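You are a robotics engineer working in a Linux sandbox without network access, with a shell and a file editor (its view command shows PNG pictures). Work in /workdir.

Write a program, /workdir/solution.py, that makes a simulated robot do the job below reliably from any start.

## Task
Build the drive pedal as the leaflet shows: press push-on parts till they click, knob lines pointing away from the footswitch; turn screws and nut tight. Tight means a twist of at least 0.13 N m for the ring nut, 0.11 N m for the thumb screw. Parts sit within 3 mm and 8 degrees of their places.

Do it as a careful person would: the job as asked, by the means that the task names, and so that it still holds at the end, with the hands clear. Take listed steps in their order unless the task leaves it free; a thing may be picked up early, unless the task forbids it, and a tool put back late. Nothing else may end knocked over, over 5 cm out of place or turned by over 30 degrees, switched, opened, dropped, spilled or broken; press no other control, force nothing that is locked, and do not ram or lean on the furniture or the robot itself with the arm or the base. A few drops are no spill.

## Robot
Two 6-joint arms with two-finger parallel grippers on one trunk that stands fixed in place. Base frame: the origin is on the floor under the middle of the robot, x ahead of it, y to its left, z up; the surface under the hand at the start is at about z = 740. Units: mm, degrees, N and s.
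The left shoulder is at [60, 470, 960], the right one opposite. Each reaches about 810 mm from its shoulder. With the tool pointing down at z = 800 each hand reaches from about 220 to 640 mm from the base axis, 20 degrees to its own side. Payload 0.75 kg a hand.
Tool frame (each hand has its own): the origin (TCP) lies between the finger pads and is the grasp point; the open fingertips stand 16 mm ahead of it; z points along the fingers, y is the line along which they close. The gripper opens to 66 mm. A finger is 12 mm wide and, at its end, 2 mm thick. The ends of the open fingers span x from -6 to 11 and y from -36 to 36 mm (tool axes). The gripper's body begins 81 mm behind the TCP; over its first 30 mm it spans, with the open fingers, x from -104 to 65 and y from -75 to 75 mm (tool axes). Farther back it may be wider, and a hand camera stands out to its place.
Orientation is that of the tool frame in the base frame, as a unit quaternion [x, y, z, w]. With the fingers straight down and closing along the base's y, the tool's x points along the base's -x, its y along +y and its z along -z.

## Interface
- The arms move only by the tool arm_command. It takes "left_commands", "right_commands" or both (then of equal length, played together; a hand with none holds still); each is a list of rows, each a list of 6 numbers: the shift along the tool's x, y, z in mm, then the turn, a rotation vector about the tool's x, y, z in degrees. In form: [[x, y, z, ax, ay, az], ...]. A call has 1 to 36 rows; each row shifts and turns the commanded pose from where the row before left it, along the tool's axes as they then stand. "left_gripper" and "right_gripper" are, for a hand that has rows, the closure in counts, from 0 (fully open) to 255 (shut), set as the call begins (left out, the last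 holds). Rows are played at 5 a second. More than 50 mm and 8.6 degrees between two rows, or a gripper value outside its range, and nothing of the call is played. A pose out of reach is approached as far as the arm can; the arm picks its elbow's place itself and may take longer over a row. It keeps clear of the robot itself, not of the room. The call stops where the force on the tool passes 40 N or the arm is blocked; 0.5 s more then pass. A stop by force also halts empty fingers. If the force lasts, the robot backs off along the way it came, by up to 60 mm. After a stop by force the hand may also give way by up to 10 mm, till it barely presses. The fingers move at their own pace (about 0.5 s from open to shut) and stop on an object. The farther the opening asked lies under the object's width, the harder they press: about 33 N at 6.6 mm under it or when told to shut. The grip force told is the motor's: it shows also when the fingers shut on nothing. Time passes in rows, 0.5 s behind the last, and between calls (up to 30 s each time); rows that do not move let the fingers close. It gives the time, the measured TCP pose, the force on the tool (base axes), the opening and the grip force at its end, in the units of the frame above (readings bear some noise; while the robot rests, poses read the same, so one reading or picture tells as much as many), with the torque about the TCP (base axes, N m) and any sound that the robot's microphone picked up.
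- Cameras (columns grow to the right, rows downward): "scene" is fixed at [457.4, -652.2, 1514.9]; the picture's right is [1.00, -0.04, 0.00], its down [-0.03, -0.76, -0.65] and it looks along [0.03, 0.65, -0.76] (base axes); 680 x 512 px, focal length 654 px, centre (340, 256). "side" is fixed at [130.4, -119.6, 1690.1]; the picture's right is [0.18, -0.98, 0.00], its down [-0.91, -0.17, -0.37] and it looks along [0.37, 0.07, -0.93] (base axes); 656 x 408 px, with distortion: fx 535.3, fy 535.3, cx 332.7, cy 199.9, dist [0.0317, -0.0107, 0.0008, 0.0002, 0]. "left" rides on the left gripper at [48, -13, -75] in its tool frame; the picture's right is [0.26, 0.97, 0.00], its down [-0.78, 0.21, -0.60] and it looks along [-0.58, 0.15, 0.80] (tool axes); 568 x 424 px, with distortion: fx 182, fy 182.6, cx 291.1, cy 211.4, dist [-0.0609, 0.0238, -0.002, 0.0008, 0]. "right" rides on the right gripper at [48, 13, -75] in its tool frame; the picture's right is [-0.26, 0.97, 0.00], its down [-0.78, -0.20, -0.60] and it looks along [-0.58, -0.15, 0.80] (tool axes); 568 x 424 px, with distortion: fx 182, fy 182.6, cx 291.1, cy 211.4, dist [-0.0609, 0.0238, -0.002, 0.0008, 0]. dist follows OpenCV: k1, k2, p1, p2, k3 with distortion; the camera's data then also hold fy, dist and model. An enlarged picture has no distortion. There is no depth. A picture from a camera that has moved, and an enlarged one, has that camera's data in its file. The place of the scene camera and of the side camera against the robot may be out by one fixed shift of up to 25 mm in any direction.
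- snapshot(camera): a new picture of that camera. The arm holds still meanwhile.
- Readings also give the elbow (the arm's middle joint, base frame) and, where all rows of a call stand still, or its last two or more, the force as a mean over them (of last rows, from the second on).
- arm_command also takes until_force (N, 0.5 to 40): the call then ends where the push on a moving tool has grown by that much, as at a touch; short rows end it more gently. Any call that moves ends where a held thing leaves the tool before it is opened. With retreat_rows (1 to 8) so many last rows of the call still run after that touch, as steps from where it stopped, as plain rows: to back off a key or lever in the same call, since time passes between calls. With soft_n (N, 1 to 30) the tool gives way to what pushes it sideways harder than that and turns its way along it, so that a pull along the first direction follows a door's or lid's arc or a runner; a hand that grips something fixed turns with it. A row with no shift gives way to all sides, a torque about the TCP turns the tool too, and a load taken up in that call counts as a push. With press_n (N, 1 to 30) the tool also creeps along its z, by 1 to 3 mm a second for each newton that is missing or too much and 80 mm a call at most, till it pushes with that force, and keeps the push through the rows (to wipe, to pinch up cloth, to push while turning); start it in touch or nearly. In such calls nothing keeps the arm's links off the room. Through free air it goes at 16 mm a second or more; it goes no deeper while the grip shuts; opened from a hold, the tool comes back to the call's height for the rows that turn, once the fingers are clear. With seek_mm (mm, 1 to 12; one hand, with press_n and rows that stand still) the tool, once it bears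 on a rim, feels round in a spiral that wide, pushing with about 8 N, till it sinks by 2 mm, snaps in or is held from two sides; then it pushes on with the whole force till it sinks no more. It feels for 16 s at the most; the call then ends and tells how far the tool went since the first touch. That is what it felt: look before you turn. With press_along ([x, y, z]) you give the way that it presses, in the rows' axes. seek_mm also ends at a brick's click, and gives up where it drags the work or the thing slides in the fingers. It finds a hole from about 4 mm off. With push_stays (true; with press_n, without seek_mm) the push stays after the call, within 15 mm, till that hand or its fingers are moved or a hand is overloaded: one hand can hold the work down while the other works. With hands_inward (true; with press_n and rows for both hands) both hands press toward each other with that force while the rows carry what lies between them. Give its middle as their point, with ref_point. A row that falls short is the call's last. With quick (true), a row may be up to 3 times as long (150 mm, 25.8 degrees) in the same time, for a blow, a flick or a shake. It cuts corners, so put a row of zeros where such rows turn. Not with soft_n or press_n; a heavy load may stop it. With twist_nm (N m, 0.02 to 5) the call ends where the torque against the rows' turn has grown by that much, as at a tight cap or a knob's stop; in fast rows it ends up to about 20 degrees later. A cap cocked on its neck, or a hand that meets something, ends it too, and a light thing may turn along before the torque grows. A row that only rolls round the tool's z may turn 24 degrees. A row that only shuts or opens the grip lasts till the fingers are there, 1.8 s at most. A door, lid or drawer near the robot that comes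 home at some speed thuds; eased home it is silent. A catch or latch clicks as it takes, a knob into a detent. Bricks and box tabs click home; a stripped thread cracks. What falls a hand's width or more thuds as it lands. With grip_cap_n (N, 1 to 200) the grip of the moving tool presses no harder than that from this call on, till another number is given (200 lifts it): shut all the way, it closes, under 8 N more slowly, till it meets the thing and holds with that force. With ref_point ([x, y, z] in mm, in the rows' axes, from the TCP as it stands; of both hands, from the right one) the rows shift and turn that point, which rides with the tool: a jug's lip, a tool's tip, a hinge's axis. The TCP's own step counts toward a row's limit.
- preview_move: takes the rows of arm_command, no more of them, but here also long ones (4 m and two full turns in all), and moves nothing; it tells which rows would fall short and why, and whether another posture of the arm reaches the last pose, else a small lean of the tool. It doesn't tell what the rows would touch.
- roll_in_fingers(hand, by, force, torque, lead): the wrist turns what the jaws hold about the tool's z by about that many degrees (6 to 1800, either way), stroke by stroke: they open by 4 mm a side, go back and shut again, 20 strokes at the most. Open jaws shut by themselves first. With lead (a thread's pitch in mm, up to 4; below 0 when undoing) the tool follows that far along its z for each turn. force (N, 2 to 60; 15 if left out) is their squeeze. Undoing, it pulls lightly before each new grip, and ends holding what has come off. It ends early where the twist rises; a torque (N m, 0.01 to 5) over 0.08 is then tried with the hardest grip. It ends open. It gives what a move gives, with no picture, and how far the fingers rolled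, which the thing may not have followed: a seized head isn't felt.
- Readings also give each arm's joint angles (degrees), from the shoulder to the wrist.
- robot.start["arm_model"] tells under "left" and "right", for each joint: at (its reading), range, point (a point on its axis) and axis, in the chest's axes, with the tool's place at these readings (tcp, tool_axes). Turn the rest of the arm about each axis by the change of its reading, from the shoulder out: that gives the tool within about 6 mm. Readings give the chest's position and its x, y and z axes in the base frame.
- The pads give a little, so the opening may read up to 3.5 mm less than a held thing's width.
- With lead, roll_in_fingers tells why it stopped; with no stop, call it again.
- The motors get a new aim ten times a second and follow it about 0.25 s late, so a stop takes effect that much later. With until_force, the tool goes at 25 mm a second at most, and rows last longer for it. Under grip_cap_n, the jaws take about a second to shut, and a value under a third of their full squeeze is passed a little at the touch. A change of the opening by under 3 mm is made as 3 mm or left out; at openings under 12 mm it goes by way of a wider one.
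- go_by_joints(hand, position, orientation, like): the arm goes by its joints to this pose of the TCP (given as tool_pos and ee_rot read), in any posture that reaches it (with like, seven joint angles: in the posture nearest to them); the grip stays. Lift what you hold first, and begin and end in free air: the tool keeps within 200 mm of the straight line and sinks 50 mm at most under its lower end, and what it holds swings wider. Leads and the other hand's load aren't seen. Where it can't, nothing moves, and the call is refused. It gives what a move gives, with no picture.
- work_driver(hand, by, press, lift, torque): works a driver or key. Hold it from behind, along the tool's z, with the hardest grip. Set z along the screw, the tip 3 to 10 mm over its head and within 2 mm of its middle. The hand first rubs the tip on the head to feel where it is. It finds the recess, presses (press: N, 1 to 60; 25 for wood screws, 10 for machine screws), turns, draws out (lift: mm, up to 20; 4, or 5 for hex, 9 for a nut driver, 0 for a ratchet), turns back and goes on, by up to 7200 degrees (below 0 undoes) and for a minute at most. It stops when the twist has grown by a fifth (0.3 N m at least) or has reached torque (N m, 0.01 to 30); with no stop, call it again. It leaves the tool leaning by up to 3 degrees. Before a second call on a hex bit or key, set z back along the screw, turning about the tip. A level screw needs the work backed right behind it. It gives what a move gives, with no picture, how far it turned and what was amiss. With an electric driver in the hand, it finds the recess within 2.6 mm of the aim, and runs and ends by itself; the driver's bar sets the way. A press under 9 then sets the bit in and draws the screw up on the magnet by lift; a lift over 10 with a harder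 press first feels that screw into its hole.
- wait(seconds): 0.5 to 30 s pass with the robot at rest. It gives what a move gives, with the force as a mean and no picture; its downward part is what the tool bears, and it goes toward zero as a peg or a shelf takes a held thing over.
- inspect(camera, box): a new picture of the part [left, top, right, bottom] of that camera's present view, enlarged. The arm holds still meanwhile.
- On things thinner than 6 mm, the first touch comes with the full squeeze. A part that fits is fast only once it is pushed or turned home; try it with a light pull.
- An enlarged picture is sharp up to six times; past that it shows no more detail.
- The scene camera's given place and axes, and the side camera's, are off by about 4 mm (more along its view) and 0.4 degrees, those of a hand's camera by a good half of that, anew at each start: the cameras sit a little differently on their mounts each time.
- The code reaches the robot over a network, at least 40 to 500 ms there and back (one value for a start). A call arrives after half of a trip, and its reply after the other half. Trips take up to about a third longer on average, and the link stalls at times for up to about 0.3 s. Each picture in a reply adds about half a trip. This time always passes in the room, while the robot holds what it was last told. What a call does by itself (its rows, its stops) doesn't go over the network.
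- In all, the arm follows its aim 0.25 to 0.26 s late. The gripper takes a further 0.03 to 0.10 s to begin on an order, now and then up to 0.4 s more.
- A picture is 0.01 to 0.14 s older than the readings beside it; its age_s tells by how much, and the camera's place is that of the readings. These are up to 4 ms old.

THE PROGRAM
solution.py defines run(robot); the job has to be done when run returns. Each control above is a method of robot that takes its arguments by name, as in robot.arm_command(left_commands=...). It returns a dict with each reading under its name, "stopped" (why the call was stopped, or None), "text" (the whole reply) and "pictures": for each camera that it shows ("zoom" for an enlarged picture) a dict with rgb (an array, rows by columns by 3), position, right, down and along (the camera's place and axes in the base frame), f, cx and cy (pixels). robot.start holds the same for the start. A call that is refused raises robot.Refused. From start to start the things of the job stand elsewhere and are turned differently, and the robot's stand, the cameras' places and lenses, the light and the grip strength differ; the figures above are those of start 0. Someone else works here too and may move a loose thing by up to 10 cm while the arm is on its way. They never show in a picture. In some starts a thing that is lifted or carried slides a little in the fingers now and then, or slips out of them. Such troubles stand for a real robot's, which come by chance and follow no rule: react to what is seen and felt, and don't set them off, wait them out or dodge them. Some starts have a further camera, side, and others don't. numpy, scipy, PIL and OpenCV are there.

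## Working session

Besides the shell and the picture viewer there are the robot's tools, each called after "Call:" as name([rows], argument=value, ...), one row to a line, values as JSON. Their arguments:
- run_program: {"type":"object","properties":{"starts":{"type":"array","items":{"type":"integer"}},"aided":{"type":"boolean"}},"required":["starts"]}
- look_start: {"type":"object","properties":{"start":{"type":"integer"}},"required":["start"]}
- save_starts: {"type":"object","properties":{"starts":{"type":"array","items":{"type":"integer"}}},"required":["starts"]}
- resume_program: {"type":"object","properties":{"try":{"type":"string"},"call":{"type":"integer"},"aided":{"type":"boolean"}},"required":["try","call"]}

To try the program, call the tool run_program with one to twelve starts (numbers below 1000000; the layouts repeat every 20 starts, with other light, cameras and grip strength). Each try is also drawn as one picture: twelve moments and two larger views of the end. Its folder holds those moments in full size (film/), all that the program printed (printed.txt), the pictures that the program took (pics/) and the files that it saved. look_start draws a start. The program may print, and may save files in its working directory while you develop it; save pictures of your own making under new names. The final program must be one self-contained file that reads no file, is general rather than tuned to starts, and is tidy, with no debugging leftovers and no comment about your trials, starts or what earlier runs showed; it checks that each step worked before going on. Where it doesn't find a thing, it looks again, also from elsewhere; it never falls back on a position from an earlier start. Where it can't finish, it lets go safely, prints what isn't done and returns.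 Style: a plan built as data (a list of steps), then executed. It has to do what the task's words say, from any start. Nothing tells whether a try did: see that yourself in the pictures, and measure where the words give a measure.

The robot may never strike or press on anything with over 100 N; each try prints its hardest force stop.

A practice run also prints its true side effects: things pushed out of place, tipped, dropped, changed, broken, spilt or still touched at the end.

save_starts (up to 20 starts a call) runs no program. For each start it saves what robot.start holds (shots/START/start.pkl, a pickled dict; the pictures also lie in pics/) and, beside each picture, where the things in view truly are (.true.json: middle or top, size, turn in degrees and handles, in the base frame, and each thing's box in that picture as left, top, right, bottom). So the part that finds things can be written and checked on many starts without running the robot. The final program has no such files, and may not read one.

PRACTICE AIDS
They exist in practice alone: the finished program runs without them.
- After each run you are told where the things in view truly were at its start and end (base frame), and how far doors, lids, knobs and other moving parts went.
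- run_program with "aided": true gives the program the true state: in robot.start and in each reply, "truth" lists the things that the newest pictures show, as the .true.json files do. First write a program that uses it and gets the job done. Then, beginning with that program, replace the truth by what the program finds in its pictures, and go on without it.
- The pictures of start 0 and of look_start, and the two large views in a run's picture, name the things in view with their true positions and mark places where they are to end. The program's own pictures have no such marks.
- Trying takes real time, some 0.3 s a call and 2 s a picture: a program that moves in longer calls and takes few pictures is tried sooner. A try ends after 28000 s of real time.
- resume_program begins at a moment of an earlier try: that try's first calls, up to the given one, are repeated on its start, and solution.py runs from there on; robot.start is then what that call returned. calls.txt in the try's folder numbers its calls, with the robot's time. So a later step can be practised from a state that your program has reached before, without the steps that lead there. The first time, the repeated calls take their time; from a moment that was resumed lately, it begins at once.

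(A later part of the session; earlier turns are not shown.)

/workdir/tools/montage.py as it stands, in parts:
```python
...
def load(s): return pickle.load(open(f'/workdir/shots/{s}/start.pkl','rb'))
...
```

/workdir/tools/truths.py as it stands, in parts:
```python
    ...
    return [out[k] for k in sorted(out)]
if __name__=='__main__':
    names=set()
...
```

Call:
run_program(starts=[5])

```text
start 5: the program ran to its end; ended at 26 s after 31 calls; force stops 0; side effects: none; picture: runs/003_start5/film.png
truly, at the start (base frame, mm): block battery middle [416.0, 215.0, 757.0], turned -109.0 degrees; circuit board middle [530.0, 126.0, 781.0], turned -90.0 degrees; pedal shell middle [530.0, 40.0, 766.0], turned -90.0 degrees; nylon washer middle [545.0, -150.0, 758.0], turned -90.0 degrees; transistor middle [587.0, -117.0, 753.0], turned 159.0 degrees; transistor middle [637.0, -242.0, 753.0], turned 166.0 degrees; transistor middle [574.0, -253.0, 753.0], turned -160.0 degrees; blue capacitor middle [640.0, -276.0, 754.0], turned 101.0 degrees; yellow capacitor middle [569.0, -288.0, 754.0], turned 150.0 degrees; red lamp middle [641.0, -326.0, 753.0], turned 32.0 degrees; ring nut middle [545.0, -205.0, 761.0], turned -90.0 degrees; footswitch cap middle [445.0, -223.0, 755.0], turned 122.0 degrees; pointer knob middle [359.0, -88.0, 748.0], turned -179.0 degrees; pointer knob middle [378.0, -295.0, 748.0], turned 140.0 degrees; pointer knob middle [496.0, -285.0, 757.0], turned -128.0 degrees; thumb screw middle [679.0, -256.0, 748.0], turned -13.0 degrees
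truly, at the end (base frame, mm): block battery middle [416.0, 215.0, 757.0], turned -109.0 degrees; circuit board middle [530.0, 126.0, 781.0], turned -90.0 degrees; pedal shell middle [530.0, 40.0, 766.0], turned -90.0 degrees; nylon washer middle [545.0, -150.0, 758.0], turned -90.0 degrees; transistor middle [587.0, -117.0, 753.0], turned 159.0 degrees; transistor middle [637.0, -242.0, 753.0], turned 166.0 degrees; transistor middle [574.0, -253.0, 753.0], turned -160.0 degrees; blue capacitor middle [640.0, -276.0, 754.0], turned 101.0 degrees; yellow capacitor middle [569.0, -288.0, 754.0], turned 150.0 degrees; red lamp middle [641.0, -326.0, 753.0], turned 32.0 degrees; ring nut middle [545.0, -205.0, 761.0], turned -90.0 degrees; footswitch cap middle [445.0, -223.0, 755.0], turned 122.0 degrees; pointer knob middle [359.0, -88.0, 748.0], turned -179.0 degrees; pointer knob middle [378.0, -295.0, 748.0], turned 140.0 degrees; pointer knob middle [496.0, -285.0, 757.0], turned -128.0 degrees; thumb screw middle [679.0, -256.0, 748.0], turned -13.0 degrees
31.4] None []
9.0 [443.7, -235.6, 881.4] [0.0, 1.0, -0.004, -0.006] [-7.5, -4.5, 1.3] [31.4, 24.9, 0.0, 89.8, 0.0, 66.1, 31.4] None []
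10.0 [445.2, -235.4, 882.2] [0.0, 1.0, -0.003, -0.004] [-7.8, -4.9, 0.7] [31.4, 25.0, 0.0, 89.6, 0.0, 66.1, 31.3] None []
11.0 [447.7, -234.0, 883.0] [0.0, 1.0, -0.003, -0.003] [-8.9, -3.7, -1.1] [31.3, 25.2, 0.0, 89.0, 0.0, 66.2, 31.3] None []
12.0 [449.0, -233.4, 883.8] [0.0, 1.0, -0.003, -0.003] [-8.5, -4.9, 0.6] [31.3, 25.4, 0.0, 88.6, 0.0, 66.4, 31.3] None []
13.0 [449.8, -233.4, 883.3] [0.0, 1.0, -0.003, -0.003] [-8.8, -5.2, -0.1] [31.3, 25.6, 0.0, 88.4, 0.0, 66.5, 31.3] None []
14.1 [450.7, -233.2, 883.2] [0.0, 1.0, -0.003, -0.003] [-8.1, -5.3, -1.0] [31.3, 25.8, 0.0, 88.1, 0.0, 66.6, 31.2] None []
15.1 [451.1, -233.3, 883.2] [0.0, 1.0, -0.003, -0.003] [-8.3, -4.1, 0.3] [31.2, 25.8, 0.0, 88.0, 0.0, 66.6, 31.2] None []
16.1 [452.2, -232.5, 883.3] [0.0, 1.0, -0.003, -0.003] [-9.5, -5.6, -0.4] [31.2, 26.1, 0.0, 87.5, 0.0, 66.9, 31.2] None []
17.1 [453.6, -233.1, 883.6] [0.0, 1.0, -0.003, -0.003] [-9.4, -5.3, -0.4] [31.1, 26.2, 0.0, 87.3, 0.0, 67.0, 31.0] None []
18.2 [453.8, -233.0, 883.7] [0.0, 1.0, -0.003, -0.003] [-4.4, -2.5, 0.9] [31.1, 26.2, 0.0, 87.2, 0.0, 67.0, 31.0] None []
19.2 [453.9, -233.0, 883.6] [0.0, 1.0, -0.003, -0.003] [-1.6, -0.4, 1.5] [31.1, 26.2, 0.0, 87.2, 0.0, 67.0, 31.0] None []
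20.2 [453.2, -233.2, 883.1] [0.0, 1.0, -0.003, -0.003] [3.8, 2.0, 2.1] [31.1, 26.2, 0.0, 87.3, 0.0, 67.0, 31.1] None []
21.2 [453.0, -233.3, 882.8] [0.0, 1.0, -0.004, -0.004] [2.6, 3.0, 1.2] [31.1, 26.3, 0.0, 87.4, 0.0, 67.0, 31.1] None []
22.3 [452.1, -233.9, 881.6] [0.0, 1.0, -0.004, -0.005] [4.2, 2.6, 2.4] [31.1, 26.3, 0.0, 87.6, 0.0, 67.0, 31.1] None []
23.3 [451.1, -233.8, 880.7] [0.0, 1.0, -0.004, -0.007] [3.9, 1.8, 1.6] [31.2, 26.3, 0.0, 87.8, 0.0, 66.9, 31.1] None []
24.3 [449.5, -233.9, 879.0] [0.0, 1.0, -0.005, -0.008] [5.3, 2.6, 1.8] [31.3, 26.3, 0.0, 88.2, 0.0, 66.7, 31.2] None []
25.3 [448.0, -234.6, 877.3] [0.0, 1.0, -0.006, -0.01] [6.7, 4.2, 0.6] [31.3, 26.3, 0.0, 88.5, 0.0, 66.6, 31.2] None []
right hand would fall short: row 1 (row 1: joint 2 at its end (1 is at the shoulder); short by 62.0 mm and 0.0 degrees; no clear posture reaches the last pose from here; it does with the tool turned by [21.0, -21.0, 0.0] degrees about the base axes)
right hand would fall short: row 1 (row 1: joint 2 at its end (1 is at the shoulder); short by 135.0 mm and 0.0 degrees; no clear posture reaches the last pose from here)
```

```bash
cd /workdir && head -40 runs/003_start5/printed.txt | cut -c1-250; cat > tools/sheet.py <<'E'
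import cv2,glob,numpy as np,sys
def sheet(fs,out,cols=3,w=None,label=True):
    ims=[]
    for f in fs:
        i=cv2.imread(f) if isinstance(f,str) else f.copy()
        if w: i=cv2.resize(i,(w,int(i.shape[0]*w/i.shape[1])),interpolation=cv2.INTER_AREA if w<i.shape[1] else cv2.INTER_CUBIC)
        if label and isinstance(f,str): cv2.putText(i,f.split('/')[-1][:-4],(4,16),0,0.5,(0,255,255),1)
        ims.append(i)
    H=max(i.shape[0] for i in ims); W=max(i.shape[1] for i in ims)
    rows=(len(ims)+cols-1)//cols
    m=np.zeros((rows*H,cols*W,3),np.uint8)
    for k,i in enumerate(ims):
        m[k//cols*H:k//cols*H+i.shape[0],k%cols*W:k%cols*W+i.shape[1]]=i
    cv2.imwrite(out,m)
if __name__=='__main__':
    cols=int(sys.argv[1]); w=int(sys.argv[2])
    sheet(sys.argv[3:],'/workdir/view/s.png',cols,w or None)
E
python3 tools/sheet.py 3 0 runs/003_start5/pics/00[1-9]_zoom.png
```

```text
/workdir/runs/003_start5 True 2
6.07 times; it has an f, cx and cy of its own
0.0 [348.3, -232.4, 1081.6] [0.0, 1.0, -0.004, -0.003] [1.0, 0.7, 0.6] [39.5, 3.4, 0.0, 81.8, -0.1, 95.5, 39.5] None ['scene', 'right', 'left', 'side']
5.7 [348.5, -232.3, 1081.4] [0.0, 1.0, -0.003, -0.002] [0.8, 0.9, 0.6] [39.5, 3.3, 0.0, 81.9, -0.1, 95.4, 39.5] None []
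clock: 5.7
left_tool_pos: [342.9, 88.0, 981.7]
left_ee_rot: [0.001, 1.0, 0.005, -0.004]
left_wrist_force: [1.3, -1.1, -0.2]
left_mean force: [0.12, -0.06, 0.38]
left_moment: [0.04, 0.09, -0.01]
left_finger_gap: 66.0
left_finger_force: 0.0
left_joint angles: [53.5, 24.6, 0.0, 70.5, 0.0, 85.7, 53.4]
left_elbow: [167.0, 325.7, 1207.8]
right_tool_pos: [348.5, -232.3, 1081.4]
right_ee_rot: [0.0, 1.0, -0.003, -0.002]
right_wrist_force: [0.8, 0.9, 0.6]
right_mean force: [1.25, 0.88, 1.14]
right_moment: [-0.1, 0.15, -0.01]
right_finger_gap: 66.0
right_finger_force: 0.0
right_joint angles: [39.5, 3.3, 0.0, 81.9, -0.1, 95.4, 39.5]
right_elbow: [118.8, -421.0, 1255.9]
right joints allow a turn about the tool's z of: [130.0, -210.0]
chest position: [0.1, 0.0, 960.0]
chest axes: [[1.0, 0.0, 0.0], [0.0, 1.0, 0.0], [0.0, 0.0, 1.0]]
7.5 [442.9, -235.8, 882.4] [0.0, 1.0, -0.005, -0.007] [-7.2, -3.6, -0.2] [31.5, 24.7, 0.0, 90.0, 0.0, 66.3, 31.4] None []
9.0 [443.7, -235.6, 881.4] [0.0, 1.0, -0.004, -0.006] [-7.5, -4.5, 1.3] [31.4, 24.9, 0.0, 89.8, 0.0, 66.1, 31.4] None []
10.0 [445.2, -235.4, 882.2] [0.0, 1.0, -0.003, -0.004] [-7.8, -4.9, 0.7] [31.4, 25.0, 0.0, 89.6, 0.0, 66.1, 31.3] None []
11.0 [447.7, -234.0, 883.0] [0.0, 1.0, -0.003, -0.003] [-8.9, -3.7, -1.1] [31.3, 25.2, 0.0, 89.0, 0.0, 66.2, 31.3] None []
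12.0 [449.0, -233.4, 883.8] [0.0, 1.0, -0.003, -0.003] [-8.5, -4.9, 0.6] [31.3, 25.4, 0.0, 88.6, 0.0, 66.4, 31.3] None []
13.0 [449.8, -233.4, 883.3] [0.0, 1.0, -0.003, -0.003] [-8.8, -5.2, -0.1] [31.3, 25.6, 0.0, 88.4, 0.0, 66.5, 31.3] None []
14.1 [450.7, -233.2, 883.2] [0.0, 1.0, -0.003, -0.003] [-8.1, -5.3, -1.0] [31.3, 25.8, 0.0, 88.1, 0.0, 66.6, 31.2] None []
15.1 [451.1, -233.3, 883.2] [0.0, 1.0, -0.003, -0.003] [-8.3, -4.1, 0.3] [31.2, 25.8, 0.0, 88.0, 0.0, 66.6, 31.2] None []
16.1 [452.2, -232.5, 883.3] [0.0, 1.0, -0.003, -0.003] [-9.5, -5.6, -0.4] [31.2, 26.1, 0.0, 87.5, 0.0, 66.9, 31.2] None []
17.1 [453.6, -233.1, 883.6] [0.0, 1.0, -0.003, -0.003] [-9.4, -5.3, -0.4] [31.1, 26.2, 0.0, 87.3, 0.0, 67.0, 31.0] None []
18.2 [453.8, -233.0, 883.7] [0.0, 1.0, -0.003, -0.003] [-4.4, -2.5, 0.9] [31.1, 26.2, 0.0, 87.2, 0.0, 67.0, 31.0] None []
19.2 [453.9, -233.0, 883.6] [0.0, 1.0, -0.003, -0.003] [-1.6, -0.4, 1.5] [31.1, 26.2, 0.0, 87.2, 0.0, 67.0, 31.0] None []
20.2 [453.2, -233.2, 883.1] [0.0, 1.0, -0.003, -0.003] [3.8, 2.0, 2.1] [31.1, 26.2, 0.0, 87.3, 0.0, 67.0, 31.1] None []
21.2 [453.0, -233.3, 882.8] [0.0, 1.0, -0.004, -0.004] [2.6, 3.0, 1.2] [31.1, 26.3, 0.0, 87.4, 0.0, 67.0, 31.1] None []
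```

View /workdir/view/s.png

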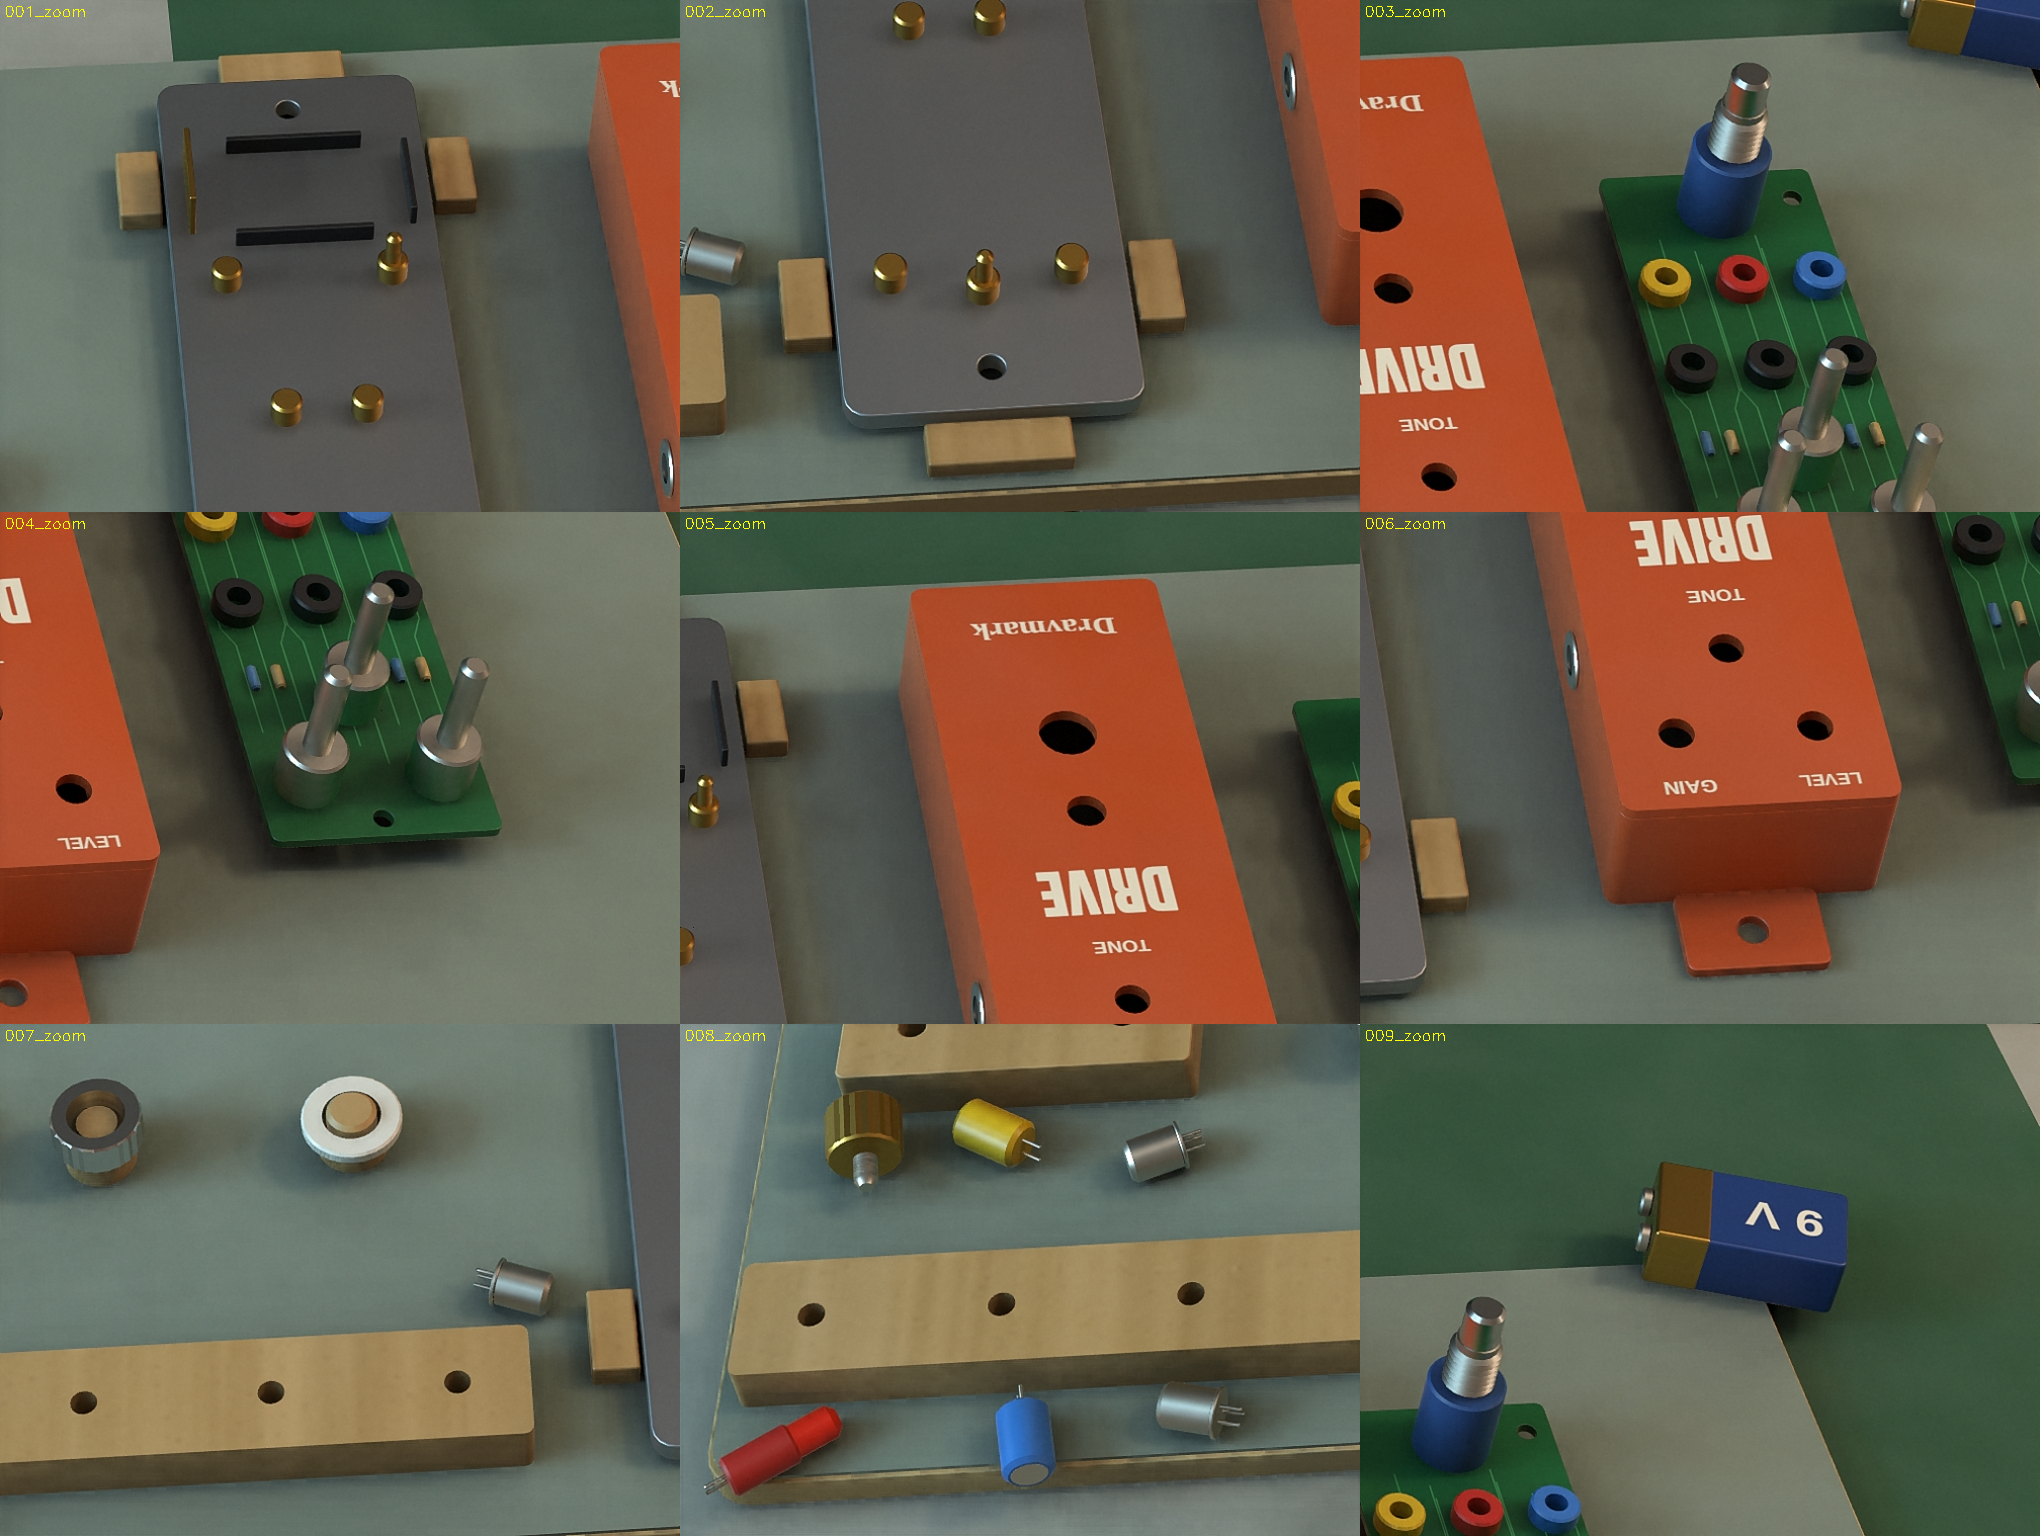

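```bash
mkdir -p /workdir/dev && cd /workdir && cat > dev/kin.py <<'E'
import numpy as np
from scipy.spatial.transform import Rotation as Rot
D=np.pi/180
def rx(a): c,s=np.cos(a*D),np.sin(a*D); return np.array([[1,0,0],[0,c,-s],[0,s,c]])
def ry(a): c,s=np.cos(a*D),np.sin(a*D); return np.array([[c,0,s],[0,1,0],[-s,0,c]])
def rz(a): c,s=np.cos(a*D),np.sin(a*D); return np.array([[c,-s,0],[s,c,0],[0,0,1]])
def T(R=None,p=(0,0,0)):
    M=np.eye(4); M[:3,3]=p
    if R is not None: M[:3,:3]=R
    return M
def inv(M): return T(M[:3,:3].T,-M[:3,:3].T@M[:3,3])
def rv(R): return Rot.from_matrix(R).as_rotvec()/D
def Rv(v): return Rot.from_rotvec(np.asarray(v,float)*D).as_matrix()
SH={'right':np.array([60,-470,960.]),'left':np.array([60,470,960.])}
SG={'right':1,'left':-1}
R0=np.array([[0,0,1],[0,1,0],[-1,0,0.]])
LO=np.array([-175,-104,2,-175,-105,-175.]); HI=np.array([175,70,178,175,126,175.])
UP=np.array([59.55,0,300]); L2=300.; L3=199.7
def fk(h,q):
    s=SG[h]
    A=rz(s*q[0])@ry(q[1]); e=SH[h]+A@UP
    B=A@ry(q[2]-90); w=e+B[:,0]*L2
    C=B@rx(s*q[3])@ry(q[4])@rx(s*q[5])@R0
    return T(C,w+C[:,2]*L3)
def ik(h,M,flip=False):
    s=SG[h]; w=M[:3,3]-M[:3,2]*L3-SH[h]
    psi=np.arctan2(w[1],w[0])/D; r=np.hypot(w[0],w[1]); d=np.linalg.norm(w); L1=np.linalg.norm(UP)
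    if d>L1+L2-1e-6: return None
    off=np.arctan2(UP[0],UP[2])/D
    a=np.arccos((L1*L1+d*d-L2*L2)/(2*L1*d))/D
    q2=np.arctan2(r,w[2])/D-a-off
    q3=180-np.arccos((L1*L1+L2*L2-d*d)/(2*L1*L2))/D+off
    W=(rz(psi)@ry(q2+q3-90)).T@M[:3,:3]@R0.T
    q5=np.arccos(np.clip(W[0,0],-1,1))/D; q4=np.arctan2(W[1,0],-W[2,0])/D; q6=np.arctan2(W[0,1],W[0,2])/D
    if flip: q5=-q5; q4=(q4+360)%360-180; q6=(q6+360)%360-180
    return np.array([s*psi,q2,q3,s*q4,q5,s*q6])
def tool(yaw,tilt,roll=0):
    """fingers lean by tilt towards the heading yaw"""
    return rz(yaw)@ry(90-tilt)@R0@rz(roll)
def q6(r,h):
    q=r[h+'_joint angles']; return np.array(q[:2]+q[3:])
def pose(r,h): return T(Rot.from_quat(r[h+'_ee_rot']).as_matrix(),r[h+'_tool_pos'])
if __name__=='__main__':
    import pickle
    for s in range(0,20,3):
        d=pickle.load(open(f'/workdir/shots/{s}/start.pkl','rb'))
        for h in SH:
            a=d['arm_model'][h]; q=np.array(a['at'][:2]+a['at'][3:]); M=fk(h,q)
            print(s,h,np.round(M[:3,3]-a['tcp']-[0,0,960],2),np.round(M[:3,3]-d[h+'_tool_pos'],2),np.round(rv(M[:3,:3].T@np.array(a['tool_axes']).T),2),np.round(ik(h,M)-q,3))
E
python3 dev/kin.py
cat > dev/arm0.py <<'E'
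from kin import *
class Bot:
    def __init__(s,robot):
        s.robot=robot; s.r=robot.start
        s.cmd={h:pose(s.r,h) for h in SH}
    def show(s,h,tag=''):
        r=s.r; M=pose(r,h); c=s.cmd[h]
        print(tag,r['clock'],'p',M[:3,3],'err',np.round(M[:3,3]-c[:3,3],1),np.round(rv(M[:3,:3]@c[:3,:3].T),1),'F',r[h+'_wrist_force'],'M',r[h+'_moment'],'gap',r[h+'_finger_gap'],r[h+'_finger_force'],r['stopped'])
    def rows(s,A,B,step=40,ang=8):
        n=int(np.ceil(max(np.linalg.norm(B[:3,3]-A[:3,3])/step,np.linalg.norm(rv(A[:3,:3].T@B[:3,:3]))/ang,1e-6)))
        w=rv(A[:3,:3].T@B[:3,:3]); out=[];P=A
        for i in range(1,n+1):
            N=T(A[:3,:3]@Rv(w*i/n),A[:3,3]+(B[:3,3]-A[:3,3])*i/n)
            d=inv(P)@N; out.append([float(x) for x in list(d[:3,3])+list(rv(d[:3,:3]))]); P=N
        return out
    def move(s,h,B,step=40,ang=8,grip=None,hold=0,**kw):
        rows=s.rows(s.cmd[h],B,step,ang)+[[0]*6]*hold
        if grip is not None: kw[h+'_gripper']=grip
        for i in range(0,len(rows),36):
            s.r=s.robot.arm_command(**{h+'_commands':rows[i:i+36]},**kw)
            if s.r['stopped']: break
        s.cmd[h]=B.copy()
        return s.r
    def grip(s,h,g,n=4,**kw): return s.move(h,s.cmd[h],grip=g,hold=n-1,**kw)
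    def zoom(s,cam,X,z=6):
        p=s.robot.start['pictures'][cam]; H,W=p['rgb'].shape[:2]
        d=np.array(X,float)-p['position']; zz=d@p['along']
        u,v=p['cx']+p['f']*(d@p['right'])/zz, p['cy']+p['f']*(d@p['down'])/zz
        return s.robot.inspect(camera=cam,box=[u-W/z/2,v-H/z/2,u+W/z/2,v+H/z/2])
E
cat > solution.py <<'E'
import sys; sys.path.insert(0,'/workdir/dev')
from arm0 import *
def run(robot):
    b=Bot(robot); h='right'
    b.move('left',T(tool(0,0),(330,300,980)))
    X=np.array([465,-72,0.])
    b.move(h,T(tool(0,0),X+[0,0,830]),grip=128); b.show(h)
    robot.snapshot(camera=h); b.zoom('scene',X+[0,0,790],3)
    b.move(h,T(tool(0,0),X+[0,0,790]),step=10); b.show(h)
    robot.snapshot(camera=h); b.zoom('scene',X+[0,0,780],4);b.zoom('side',X+[0,0,780],4)
    r=b.move(h,T(tool(0,0),X+[0,0,760]),step=2,until_force=8); b.show(h); print(r['text'])
    r=b.robot.arm_command(right_commands=[[0,0,-4,0,0,0]]); b.r=r; b.show(h)
    robot.snapshot(camera=h); b.zoom('scene',X+[0,0,770],5)
    r=b.robot.arm_command(right_commands=[[0]*6]*4,right_gripper=255); b.r=r; b.show(h)
    b.zoom('scene',X+[0,0,770],5)
    for i in range(5):
        r=b.robot.arm_command(right_commands=[[0,0,-4,0,0,0]]); b.r=r; b.show(h)
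    b.zoom('scene',X+[0,0,770],3);b.zoom('side',X+[0,0,780],4)
    print(r['text'])
E
```

```text
0 right [-0.03 -0.04  0.06] [ 0.17  0.06 -0.04] [-0.   -0.04  0.05] [ 0.  0.  0. -0. -0.  0.]
0 left [-0.12 -0.02 -0.01] [-0.12  0.08 -0.01] [ 0.   -0.05 -0.05] [ 0.  0. -0. -0.  0. -0.]
3 right [-0.09 -0.04  0.09] [ 0.01 -0.14  0.19] [-0.   -0.04  0.05] [ 0.  0. -0. -0.  0.  0.]
3 left [-0.1   0.01  0.1 ] [-0.2   0.01  0.2 ] [-0.   -0.05 -0.05] [ 0.  0.  0. -0. -0.  0.]
6 right [-0.05  0.   -0.01] [-0.05  0.2  -0.01] [ 0.   -0.04  0.05] [ 0. -0.  0. -0.  0. -0.]
6 left [-0.06  0.    0.01] [0.04 0.2  0.11] [-0.01 -0.05 -0.05] [ 0. -0.  0. -0. -0.  0.]
9 right [-0.12 -0.06  0.04] [-0.02  0.04  0.04] [-0.01 -0.04  0.05] [ 0. -0.  0.  0. -0.  0.]
9 left [-0.04 -0.03  0.02] [-0.04  0.27  0.02] [-0.   -0.04 -0.05] [-0.  0.  0. -0.  0.  0.]
12 right [-0.07 -0.01  0.06] [-0.07  0.09 -0.04] [ 0.   -0.05  0.05] [ 0. -0. -0. -0.  0. -0.]
12 left [-0.1   0.03  0.05] [-0.1   0.13  0.05] [ 0.01 -0.05 -0.05] [-0. -0.  0. -0.  0. -0.]
15 right [-0.09 -0.    0.08] [-0.09 -0.    0.08] [ 0.   -0.05  0.05] [-0. -0.  0. -0.  0. -0.]
15 left [-0.09  0.02  0.08] [0.01 0.12 0.28] [-0.   -0.04 -0.05] [-0. -0. -0.  0.  0. -0.]
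18 right [-0.04 -0.03  0.  ] [-0.04 -0.03  0.  ] [-0.   -0.05  0.04] [ 0.  0. -0. -0.  0.  0.]
18 left [-0.08  0.04 -0.03] [-0.18  0.14 -0.03] [ 0.01 -0.06 -0.04] [ 0. -0. -0.  0.  0.  0.]
```

Call:
run_program(starts=[5])

```text
start 5: the program ran to its end; ended at 23 s after 21 calls; force stops 0; side effects: pj base is still touched; picture: runs/004_start5/film.png
truly, at the start (base frame, mm): block battery middle [416.0, 215.0, 757.0], turned -109.0 degrees; circuit board middle [530.0, 126.0, 781.0], turned -90.0 degrees; pedal shell middle [530.0, 40.0, 766.0], turned -90.0 degrees; nylon washer middle [545.0, -150.0, 758.0], turned -90.0 degrees; transistor middle [587.0, -117.0, 753.0], turned 159.0 degrees; transistor middle [637.0, -242.0, 753.0], turned 166.0 degrees; transistor middle [574.0, -253.0, 753.0], turned -160.0 degrees; blue capacitor middle [640.0, -276.0, 754.0], turned 101.0 degrees; yellow capacitor middle [569.0, -288.0, 754.0], turned 150.0 degrees; red lamp middle [641.0, -326.0, 753.0], turned 32.0 degrees; ring nut middle [545.0, -205.0, 761.0], turned -90.0 degrees; footswitch cap middle [445.0, -223.0, 755.0], turned 122.0 degrees; pointer knob middle [359.0, -88.0, 748.0], turned -179.0 degrees; pointer knob middle [378.0, -295.0, 748.0], turned 140.0 degrees; pointer knob middle [496.0, -285.0, 757.0], turned -128.0 degrees; thumb screw middle [679.0, -256.0, 748.0], turned -13.0 degrees
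truly, at the end (base frame, mm): block battery middle [416.0, 216.0, 757.0], turned -109.0 degrees; circuit board middle [531.0, 127.0, 781.0], turned -90.0 degrees; pedal shell middle [530.0, 41.0, 766.0], turned -90.0 degrees; nylon washer middle [545.0, -149.0, 758.0], turned -90.0 degrees; transistor middle [587.0, -116.0, 754.0], turned 159.0 degrees; transistor middle [637.0, -241.0, 754.0], turned 166.0 degrees; transistor middle [574.0, -252.0, 754.0], turned -160.0 degrees; blue capacitor middle [640.0, -275.0, 754.0], turned 96.0 degrees; yellow capacitor middle [569.0, -287.0, 754.0], turned 150.0 degrees; red lamp middle [641.0, -325.0, 753.0], turned 28.0 degrees; ring nut middle [545.0, -204.0, 761.0], turned -90.0 degrees; footswitch cap middle [445.0, -222.0, 755.0], turned 122.0 degrees; pointer knob middle [359.0, -88.0, 748.0], turned -179.0 degrees; pointer knob middle [378.0, -295.0, 748.0], turned 140.0 degrees; pointer knob middle [496.0, -284.0, 757.0], turned -128.0 degrees; thumb screw middle [679.0, -256.0, 748.0], turned -13.0 degrees
0.001, -0.005]
left_wrist_force: [2.9, 0.1, 1.3]
left_moment: [0.11, 0.18, -0.02]
left_finger_gap: 66.0
left_finger_force: 0.1
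left_joint angles: [32.2, -4.7, 0.0, 111.7, 0.2, 73.6, 32.4]
left_elbow: [88.9, 451.9, 1263.9]
right_tool_pos: [466.8, -70.3, 771.7]
right_ee_rot: [-0.001, 1.0, -0.001, 0.001]
right_wrist_force: [-8.7, -8.5, -0.1]
right_moment: [0.25, -0.16, -0.01]
right_finger_gap: 33.0
right_finger_force: 0.1
right_joint angles: [44.5, 58.2, 0.0, 50.6, -0.1, 71.3, 44.4]
right_elbow: [264.1, -269.2, 1067.9]
right joints allow a turn about the tool's z of: [130.0, -220.0]
chest position: [0.1, 0.0, 960.0]
chest axes: [[1.0, 0.0, 0.0], [0.0, 1.0, 0.0], [0.0, 0.0, 1.0]]
stopped in row 15 (right hand): the force on the tool changed by as much as was asked; the commanded pose now lies on the row's line, as far along as the tool got
 13.6 p [466.  -71.1 771.8] err [ 1.   0.9 11.8] [-0.3  0.1  0.1] F [-7.3, -5.9, -0.7] M [0.2, -0.17, -0.02] gap 33.0 0.1 None
 16.3 p [469.3 -76.7 771.2] err [ 4.3 -4.7 11.2] [-1.   0.1  0.6] F [7.4, 3.2, 3.3] M [-0.08, 0.46, 0.26] gap 1.2 33.2 None
 17.8 p [469.2 -76.7 771.3] err [ 4.2 -4.7 11.3] [-1.   0.1  0.6] F [-0.3, -3.9, -0.5] M [0.26, -0.09, 0.29] gap 1.2 33.2 None
 18.8 p [469.2 -76.7 771.5] err [ 4.2 -4.7 11.5] [-1.   0.1  0.6] F [6.3, 2.5, -2.3] M [0.34, -0.16, 0.25] gap 1.2 33.3 None
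 19.8 p [468.7 -76.6 772. ] err [ 3.7 -4.6 12. ] [-1.   0.1  0.6] F [6.6, 1.9, -4.5] M [0.34, -0.36, 0.28] gap 1.2 33.0 None
 20.9 p [467.1 -76.7 772.5] err [ 2.1 -4.7 12.5] [-1.3  0.5  0.5] F [1.1, -1.1, -8.9] M [0.26, -0.34, 0.14] gap 1.2 33.3 None
 21.9 p [466.9 -76.7 773. ] err [ 1.9 -4.7 13. ] [-1.3  0.5  0.5] F [6.7, 3.6, -12.4] M [0.29, -0.24, 0.17] gap 1.2 33.0 None
clock: 21.9
left_tool_pos: [329.7, 299.1, 976.0]
left_ee_rot: [-0.003, 1.0, 0.001, -0.005]
left_wrist_force: [1.2, 0.0, 1.1]
left_moment: [0.07, 0.09, 0.0]
left_finger_gap: 66.0
left_finger_force: 0.2
left_joint angles: [32.3, -4.7, 0.0, 111.8, 0.2, 73.5, 32.4]
left_elbow: [88.9, 451.9, 1263.9]
right_tool_pos: [466.9, -76.7, 773.0]
right_ee_rot: [-0.004, 1.0, -0.011, -0.004]
right_wrist_force: [6.7, 3.6, -12.4]
right_moment: [0.29, -0.24, 0.17]
right_finger_gap: 1.2
right_finger_force: 33.0
right_joint angles: [44.2, 58.0, 0.0, 50.7, -0.6, 72.6, 43.9]
right_elbow: [265.1, -270.9, 1069.0]
right joints allow a turn about the tool's z of: [130.0, -220.0]
chest position: [0.3, 0.1, 960.0]
chest axes: [[1.0, 0.0, -0.0003], [0.0, 1.0, -0.0001], [0.0003, 0.0001, 1.0]]
```

```bash
cd /workdir && head -6 runs/004_start5/printed.txt | cut -c1-250; ls runs/004_start5/pics/*.png | tail -10; python3 tools/sheet.py 3 560 $(ls runs/004_start5/pics/*.png | tail -9)
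```

```text
 4.6 p [465.  -72.4 832.2] err [ 0.  -0.4  2.2] [-0.2  0.1  0.1] F [-10.7, -10.5, -0.3] M [0.15, -0.12, 0.03] gap 33.0 0.0 None
 7.2 p [467.5 -69.9 796.3] err [2.5 2.1 6.3] [ 0.1 -0.3  0. ] F [3.2, 1.2, 2.0] M [-0.16, 0.18, 0.03] gap 33.0 0.1 None
 12.5 p [466.8 -70.3 771.7] err [ 1.8  1.7 11.7] [-0.1 -0.1  0.1] F [-8.7, -8.5, -0.1] M [0.25, -0.16, -0.01] gap 33.0 0.1 stopped in row 15 (right hand): the force on the tool changed by as much as was asked; the commanded pose now lies on the row's
clock: 12.5
left_tool_pos: [330.0, 299.2, 976.4]
left_ee_rot: [-0.003, 1.0, 0.001, -0.005]
runs/004_start5/pics/003_right.png
runs/004_start5/pics/004_zoom.png
runs/004_start5/pics/007_right.png
runs/004_start5/pics/008_zoom.png
runs/004_start5/pics/009_zoom.png
runs/004_start5/pics/013_right.png
runs/004_start5/pics/014_zoom.png
runs/004_start5/pics/016_zoom.png
runs/004_start5/pics/023_zoom.png
runs/004_start5/pics/024_zoom.png
```

View /workdir/view/s.png

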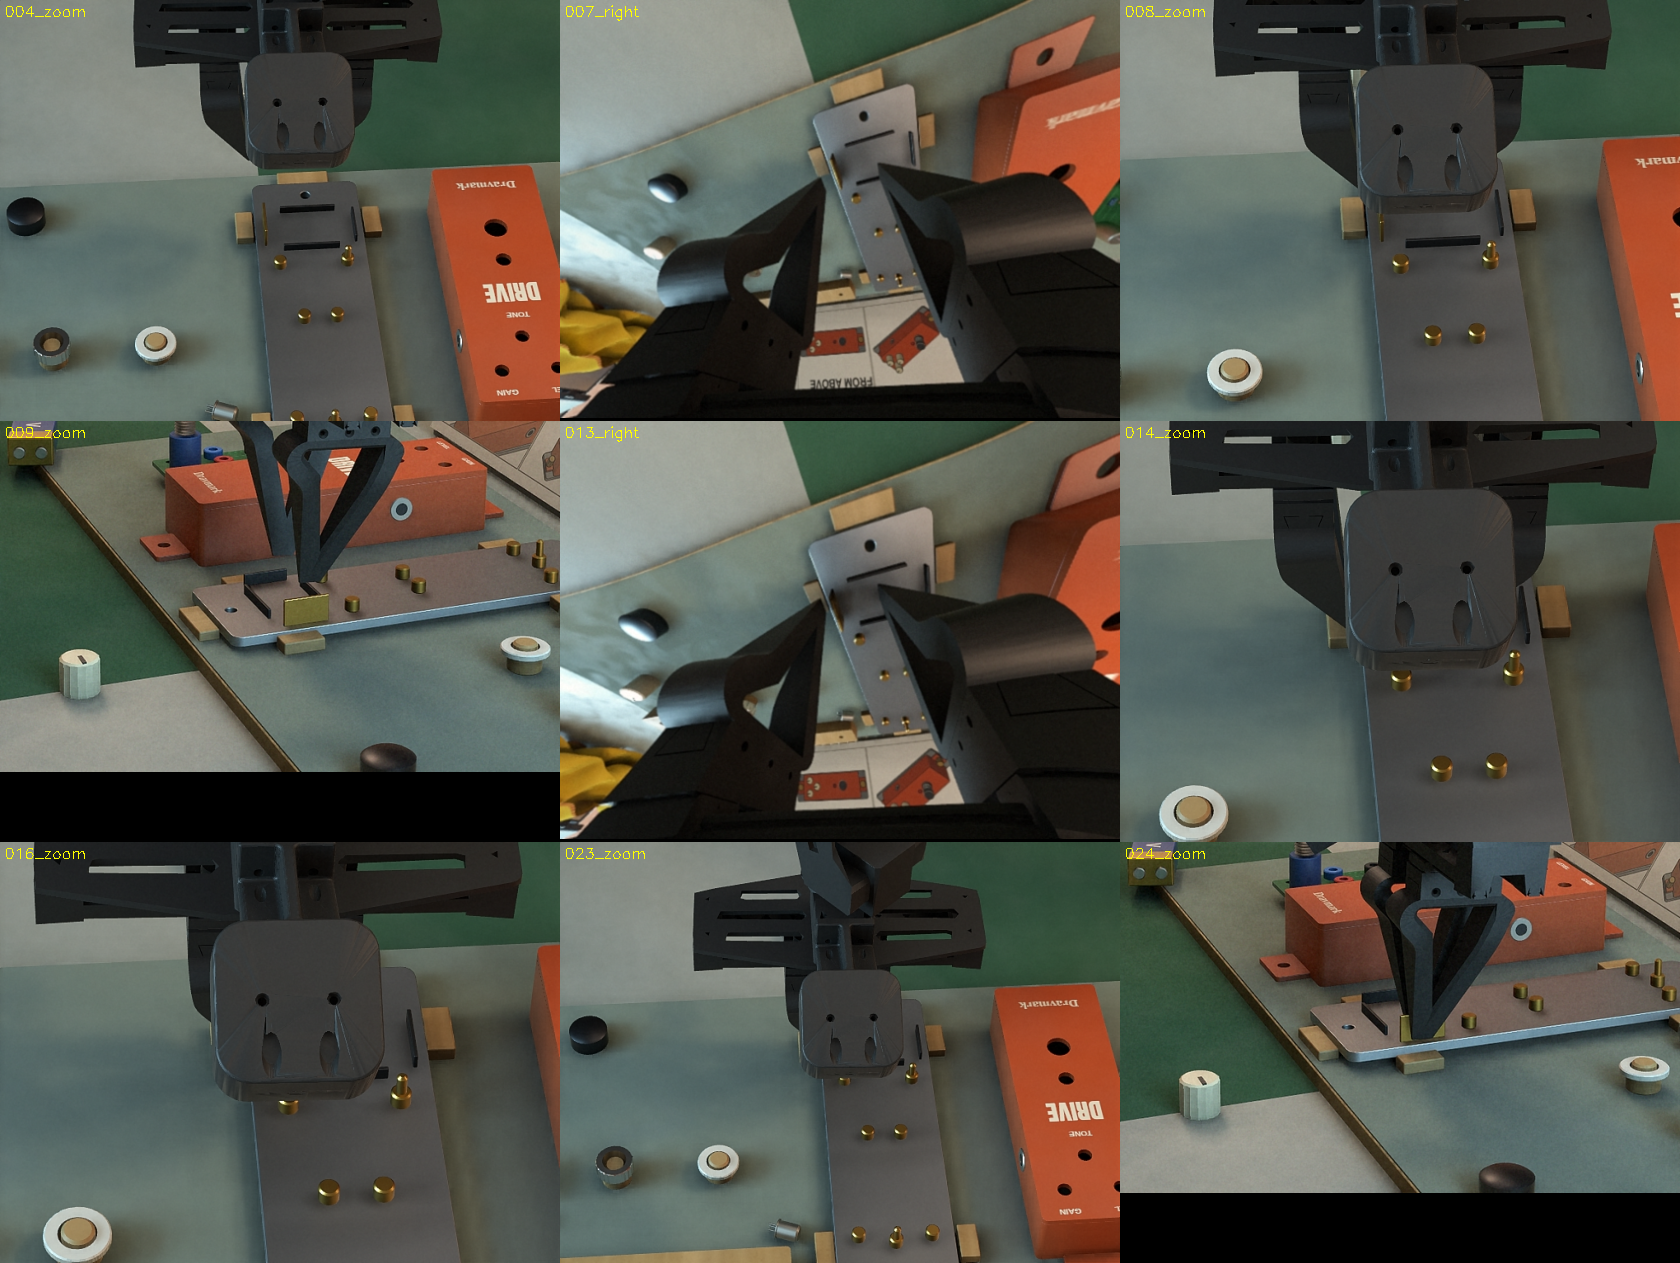

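```bash
cd /workdir && cat runs/004_start5/calls.txt | tail -8; cat > solution.py <<'E'
import sys; sys.path.insert(0,'/workdir/dev')
from arm0 import *
def run(robot):
    b=Bot(robot); h='right'
    X=np.array([465,-72,0.])
    for i in range(8):
        r=b.robot.arm_command(right_commands=[[0,0,-3,0,0,0]]*2); b.r=r; b.show(h)
        if i%2: 
            r=robot.inspect(camera='side',box=[150,150,550,400])
    print(r['text'])
E
```

```text
14 16.6 s inspect
15 17.8 s arm_command
16 18.8 s arm_command
17 19.8 s arm_command
18 20.9 s arm_command
19 21.9 s arm_command
20 22.2 s inspect
21 22.7 s inspect
```

Call:
resume_program(try="004_start5", call=21)

```text
start 5: the program ran to its end; ended at 35 s after 12 calls; force stops 0; side effects: pj base is still touched; picture: runs/005_start5/film.png
truly, at the start (base frame, mm): block battery middle [416.0, 215.0, 757.0], turned -109.0 degrees; circuit board middle [530.0, 126.0, 781.0], turned -90.0 degrees; pedal shell middle [530.0, 40.0, 766.0], turned -90.0 degrees; nylon washer middle [545.0, -150.0, 758.0], turned -90.0 degrees; transistor middle [587.0, -117.0, 753.0], turned 159.0 degrees; transistor middle [637.0, -242.0, 753.0], turned 166.0 degrees; transistor middle [574.0, -253.0, 753.0], turned -160.0 degrees; blue capacitor middle [640.0, -276.0, 754.0], turned 101.0 degrees; yellow capacitor middle [569.0, -288.0, 754.0], turned 150.0 degrees; red lamp middle [641.0, -326.0, 753.0], turned 32.0 degrees; ring nut middle [545.0, -205.0, 761.0], turned -90.0 degrees; footswitch cap middle [445.0, -223.0, 755.0], turned 122.0 degrees; pointer knob middle [359.0, -88.0, 748.0], turned -179.0 degrees; pointer knob middle [378.0, -295.0, 748.0], turned 140.0 degrees; pointer knob middle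 [496.0, -285.0, 757.0], turned -128.0 degrees; thumb screw middle [679.0, -256.0, 748.0], turned -13.0 degrees
truly, at the end (base frame, mm): block battery middle [415.0, 215.0, 757.0], turned -109.0 degrees; circuit board middle [529.0, 126.0, 781.0], turned -90.0 degrees; pedal shell middle [528.0, 40.0, 766.0], turned -90.0 degrees; nylon washer middle [543.0, -150.0, 758.0], turned -90.0 degrees; transistor middle [585.0, -118.0, 754.0], turned 159.0 degrees; transistor middle [635.0, -242.0, 754.0], turned 166.0 degrees; transistor middle [572.0, -253.0, 754.0], turned -160.0 degrees; blue capacitor middle [638.0, -276.0, 754.0], turned 96.0 degrees; yellow capacitor middle [567.0, -288.0, 754.0], turned 150.0 degrees; red lamp middle [639.0, -326.0, 753.0], turned 28.0 degrees; ring nut middle [543.0, -205.0, 761.0], turned -90.0 degrees; footswitch cap middle [443.0, -223.0, 755.0], turned 122.0 degrees; pointer knob middle [359.0, -88.0, 748.0], turned -179.0 degrees; pointer knob middle [378.0, -295.0, 748.0], turned 140.0 degrees; pointer knob middle [494.0, -285.0, 757.0], turned -128.0 degrees; thumb screw middle [679.0, -256.0, 748.0], turned -13.0 degrees
 24.1 p [466.2 -77.4 774.1] err [-0.7 -0.4  0.9] [-0.2  0.2 -0. ] F [8.4, 6.5, -12.8] M [0.23, -0.36, 0.17] gap 1.2 32.8 None
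 25.3 p [462.1 -77.9 778.6] err [-4.8 -0.9  5.4] [-0.8  1.   0.1] F [2.6, 1.4, -9.3] M [0.19, -0.14, 0.12] gap 1.2 33.5 None
 27.0 p [461.2 -76.6 784.9] err [-5.7  0.4 11.7] [-0.6  1.3 -0.1] F [8.1, 6.6, -9.0] M [0.14, -0.02, 0.11] gap 1.2 33.4 None
 28.2 p [460.5 -77.2 788.4] err [-6.4 -0.2 15.2] [-0.8  1.6 -0. ] F [1.3, 1.6, -9.7] M [0.1, -0.03, 0.12] gap 1.2 33.3 None
 29.9 p [460.8 -76.6 794.9] err [-6.1  0.4 21.7] [-0.7  1.4 -0. ] F [5.2, 5.0, -9.5] M [0.1, -0.05, 0.09] gap 1.2 33.6 None
 31.1 p [460.4 -76.8 800.1] err [-6.5  0.2 26.9] [-0.8  1.6 -0. ] F [1.1, 0.8, -10.2] M [0.08, 0.02, 0.12] gap 1.2 32.7 None
 32.8 p [460.9 -76.3 805.9] err [-6.   0.7 32.7] [-0.7  1.5 -0. ] F [4.7, 4.2, -9.5] M [0.13, 0.01, 0.09] gap 1.2 33.1 None
 34.0 p [460.7 -76.1 812.6] err [-6.2  0.9 39.4] [-0.8  1.6 -0. ] F [0.4, -0.3, -10.8] M [0.07, 0.02, 0.12] gap 1.2 33.4 None
1.65 times; it has an f, cx and cy of its own
```

```bash
cd /workdir && ls runs/005_start5/pics/; python3 tools/sheet.py 2 0 $(ls runs/005_start5/pics/*zoom.png | tail -4)
```

```text
025_zoom.json
025_zoom.png
029_zoom.json
029_zoom.png
032_zoom.json
032_zoom.png
036_zoom.json
036_zoom.png
039_zoom.json
039_zoom.png
```

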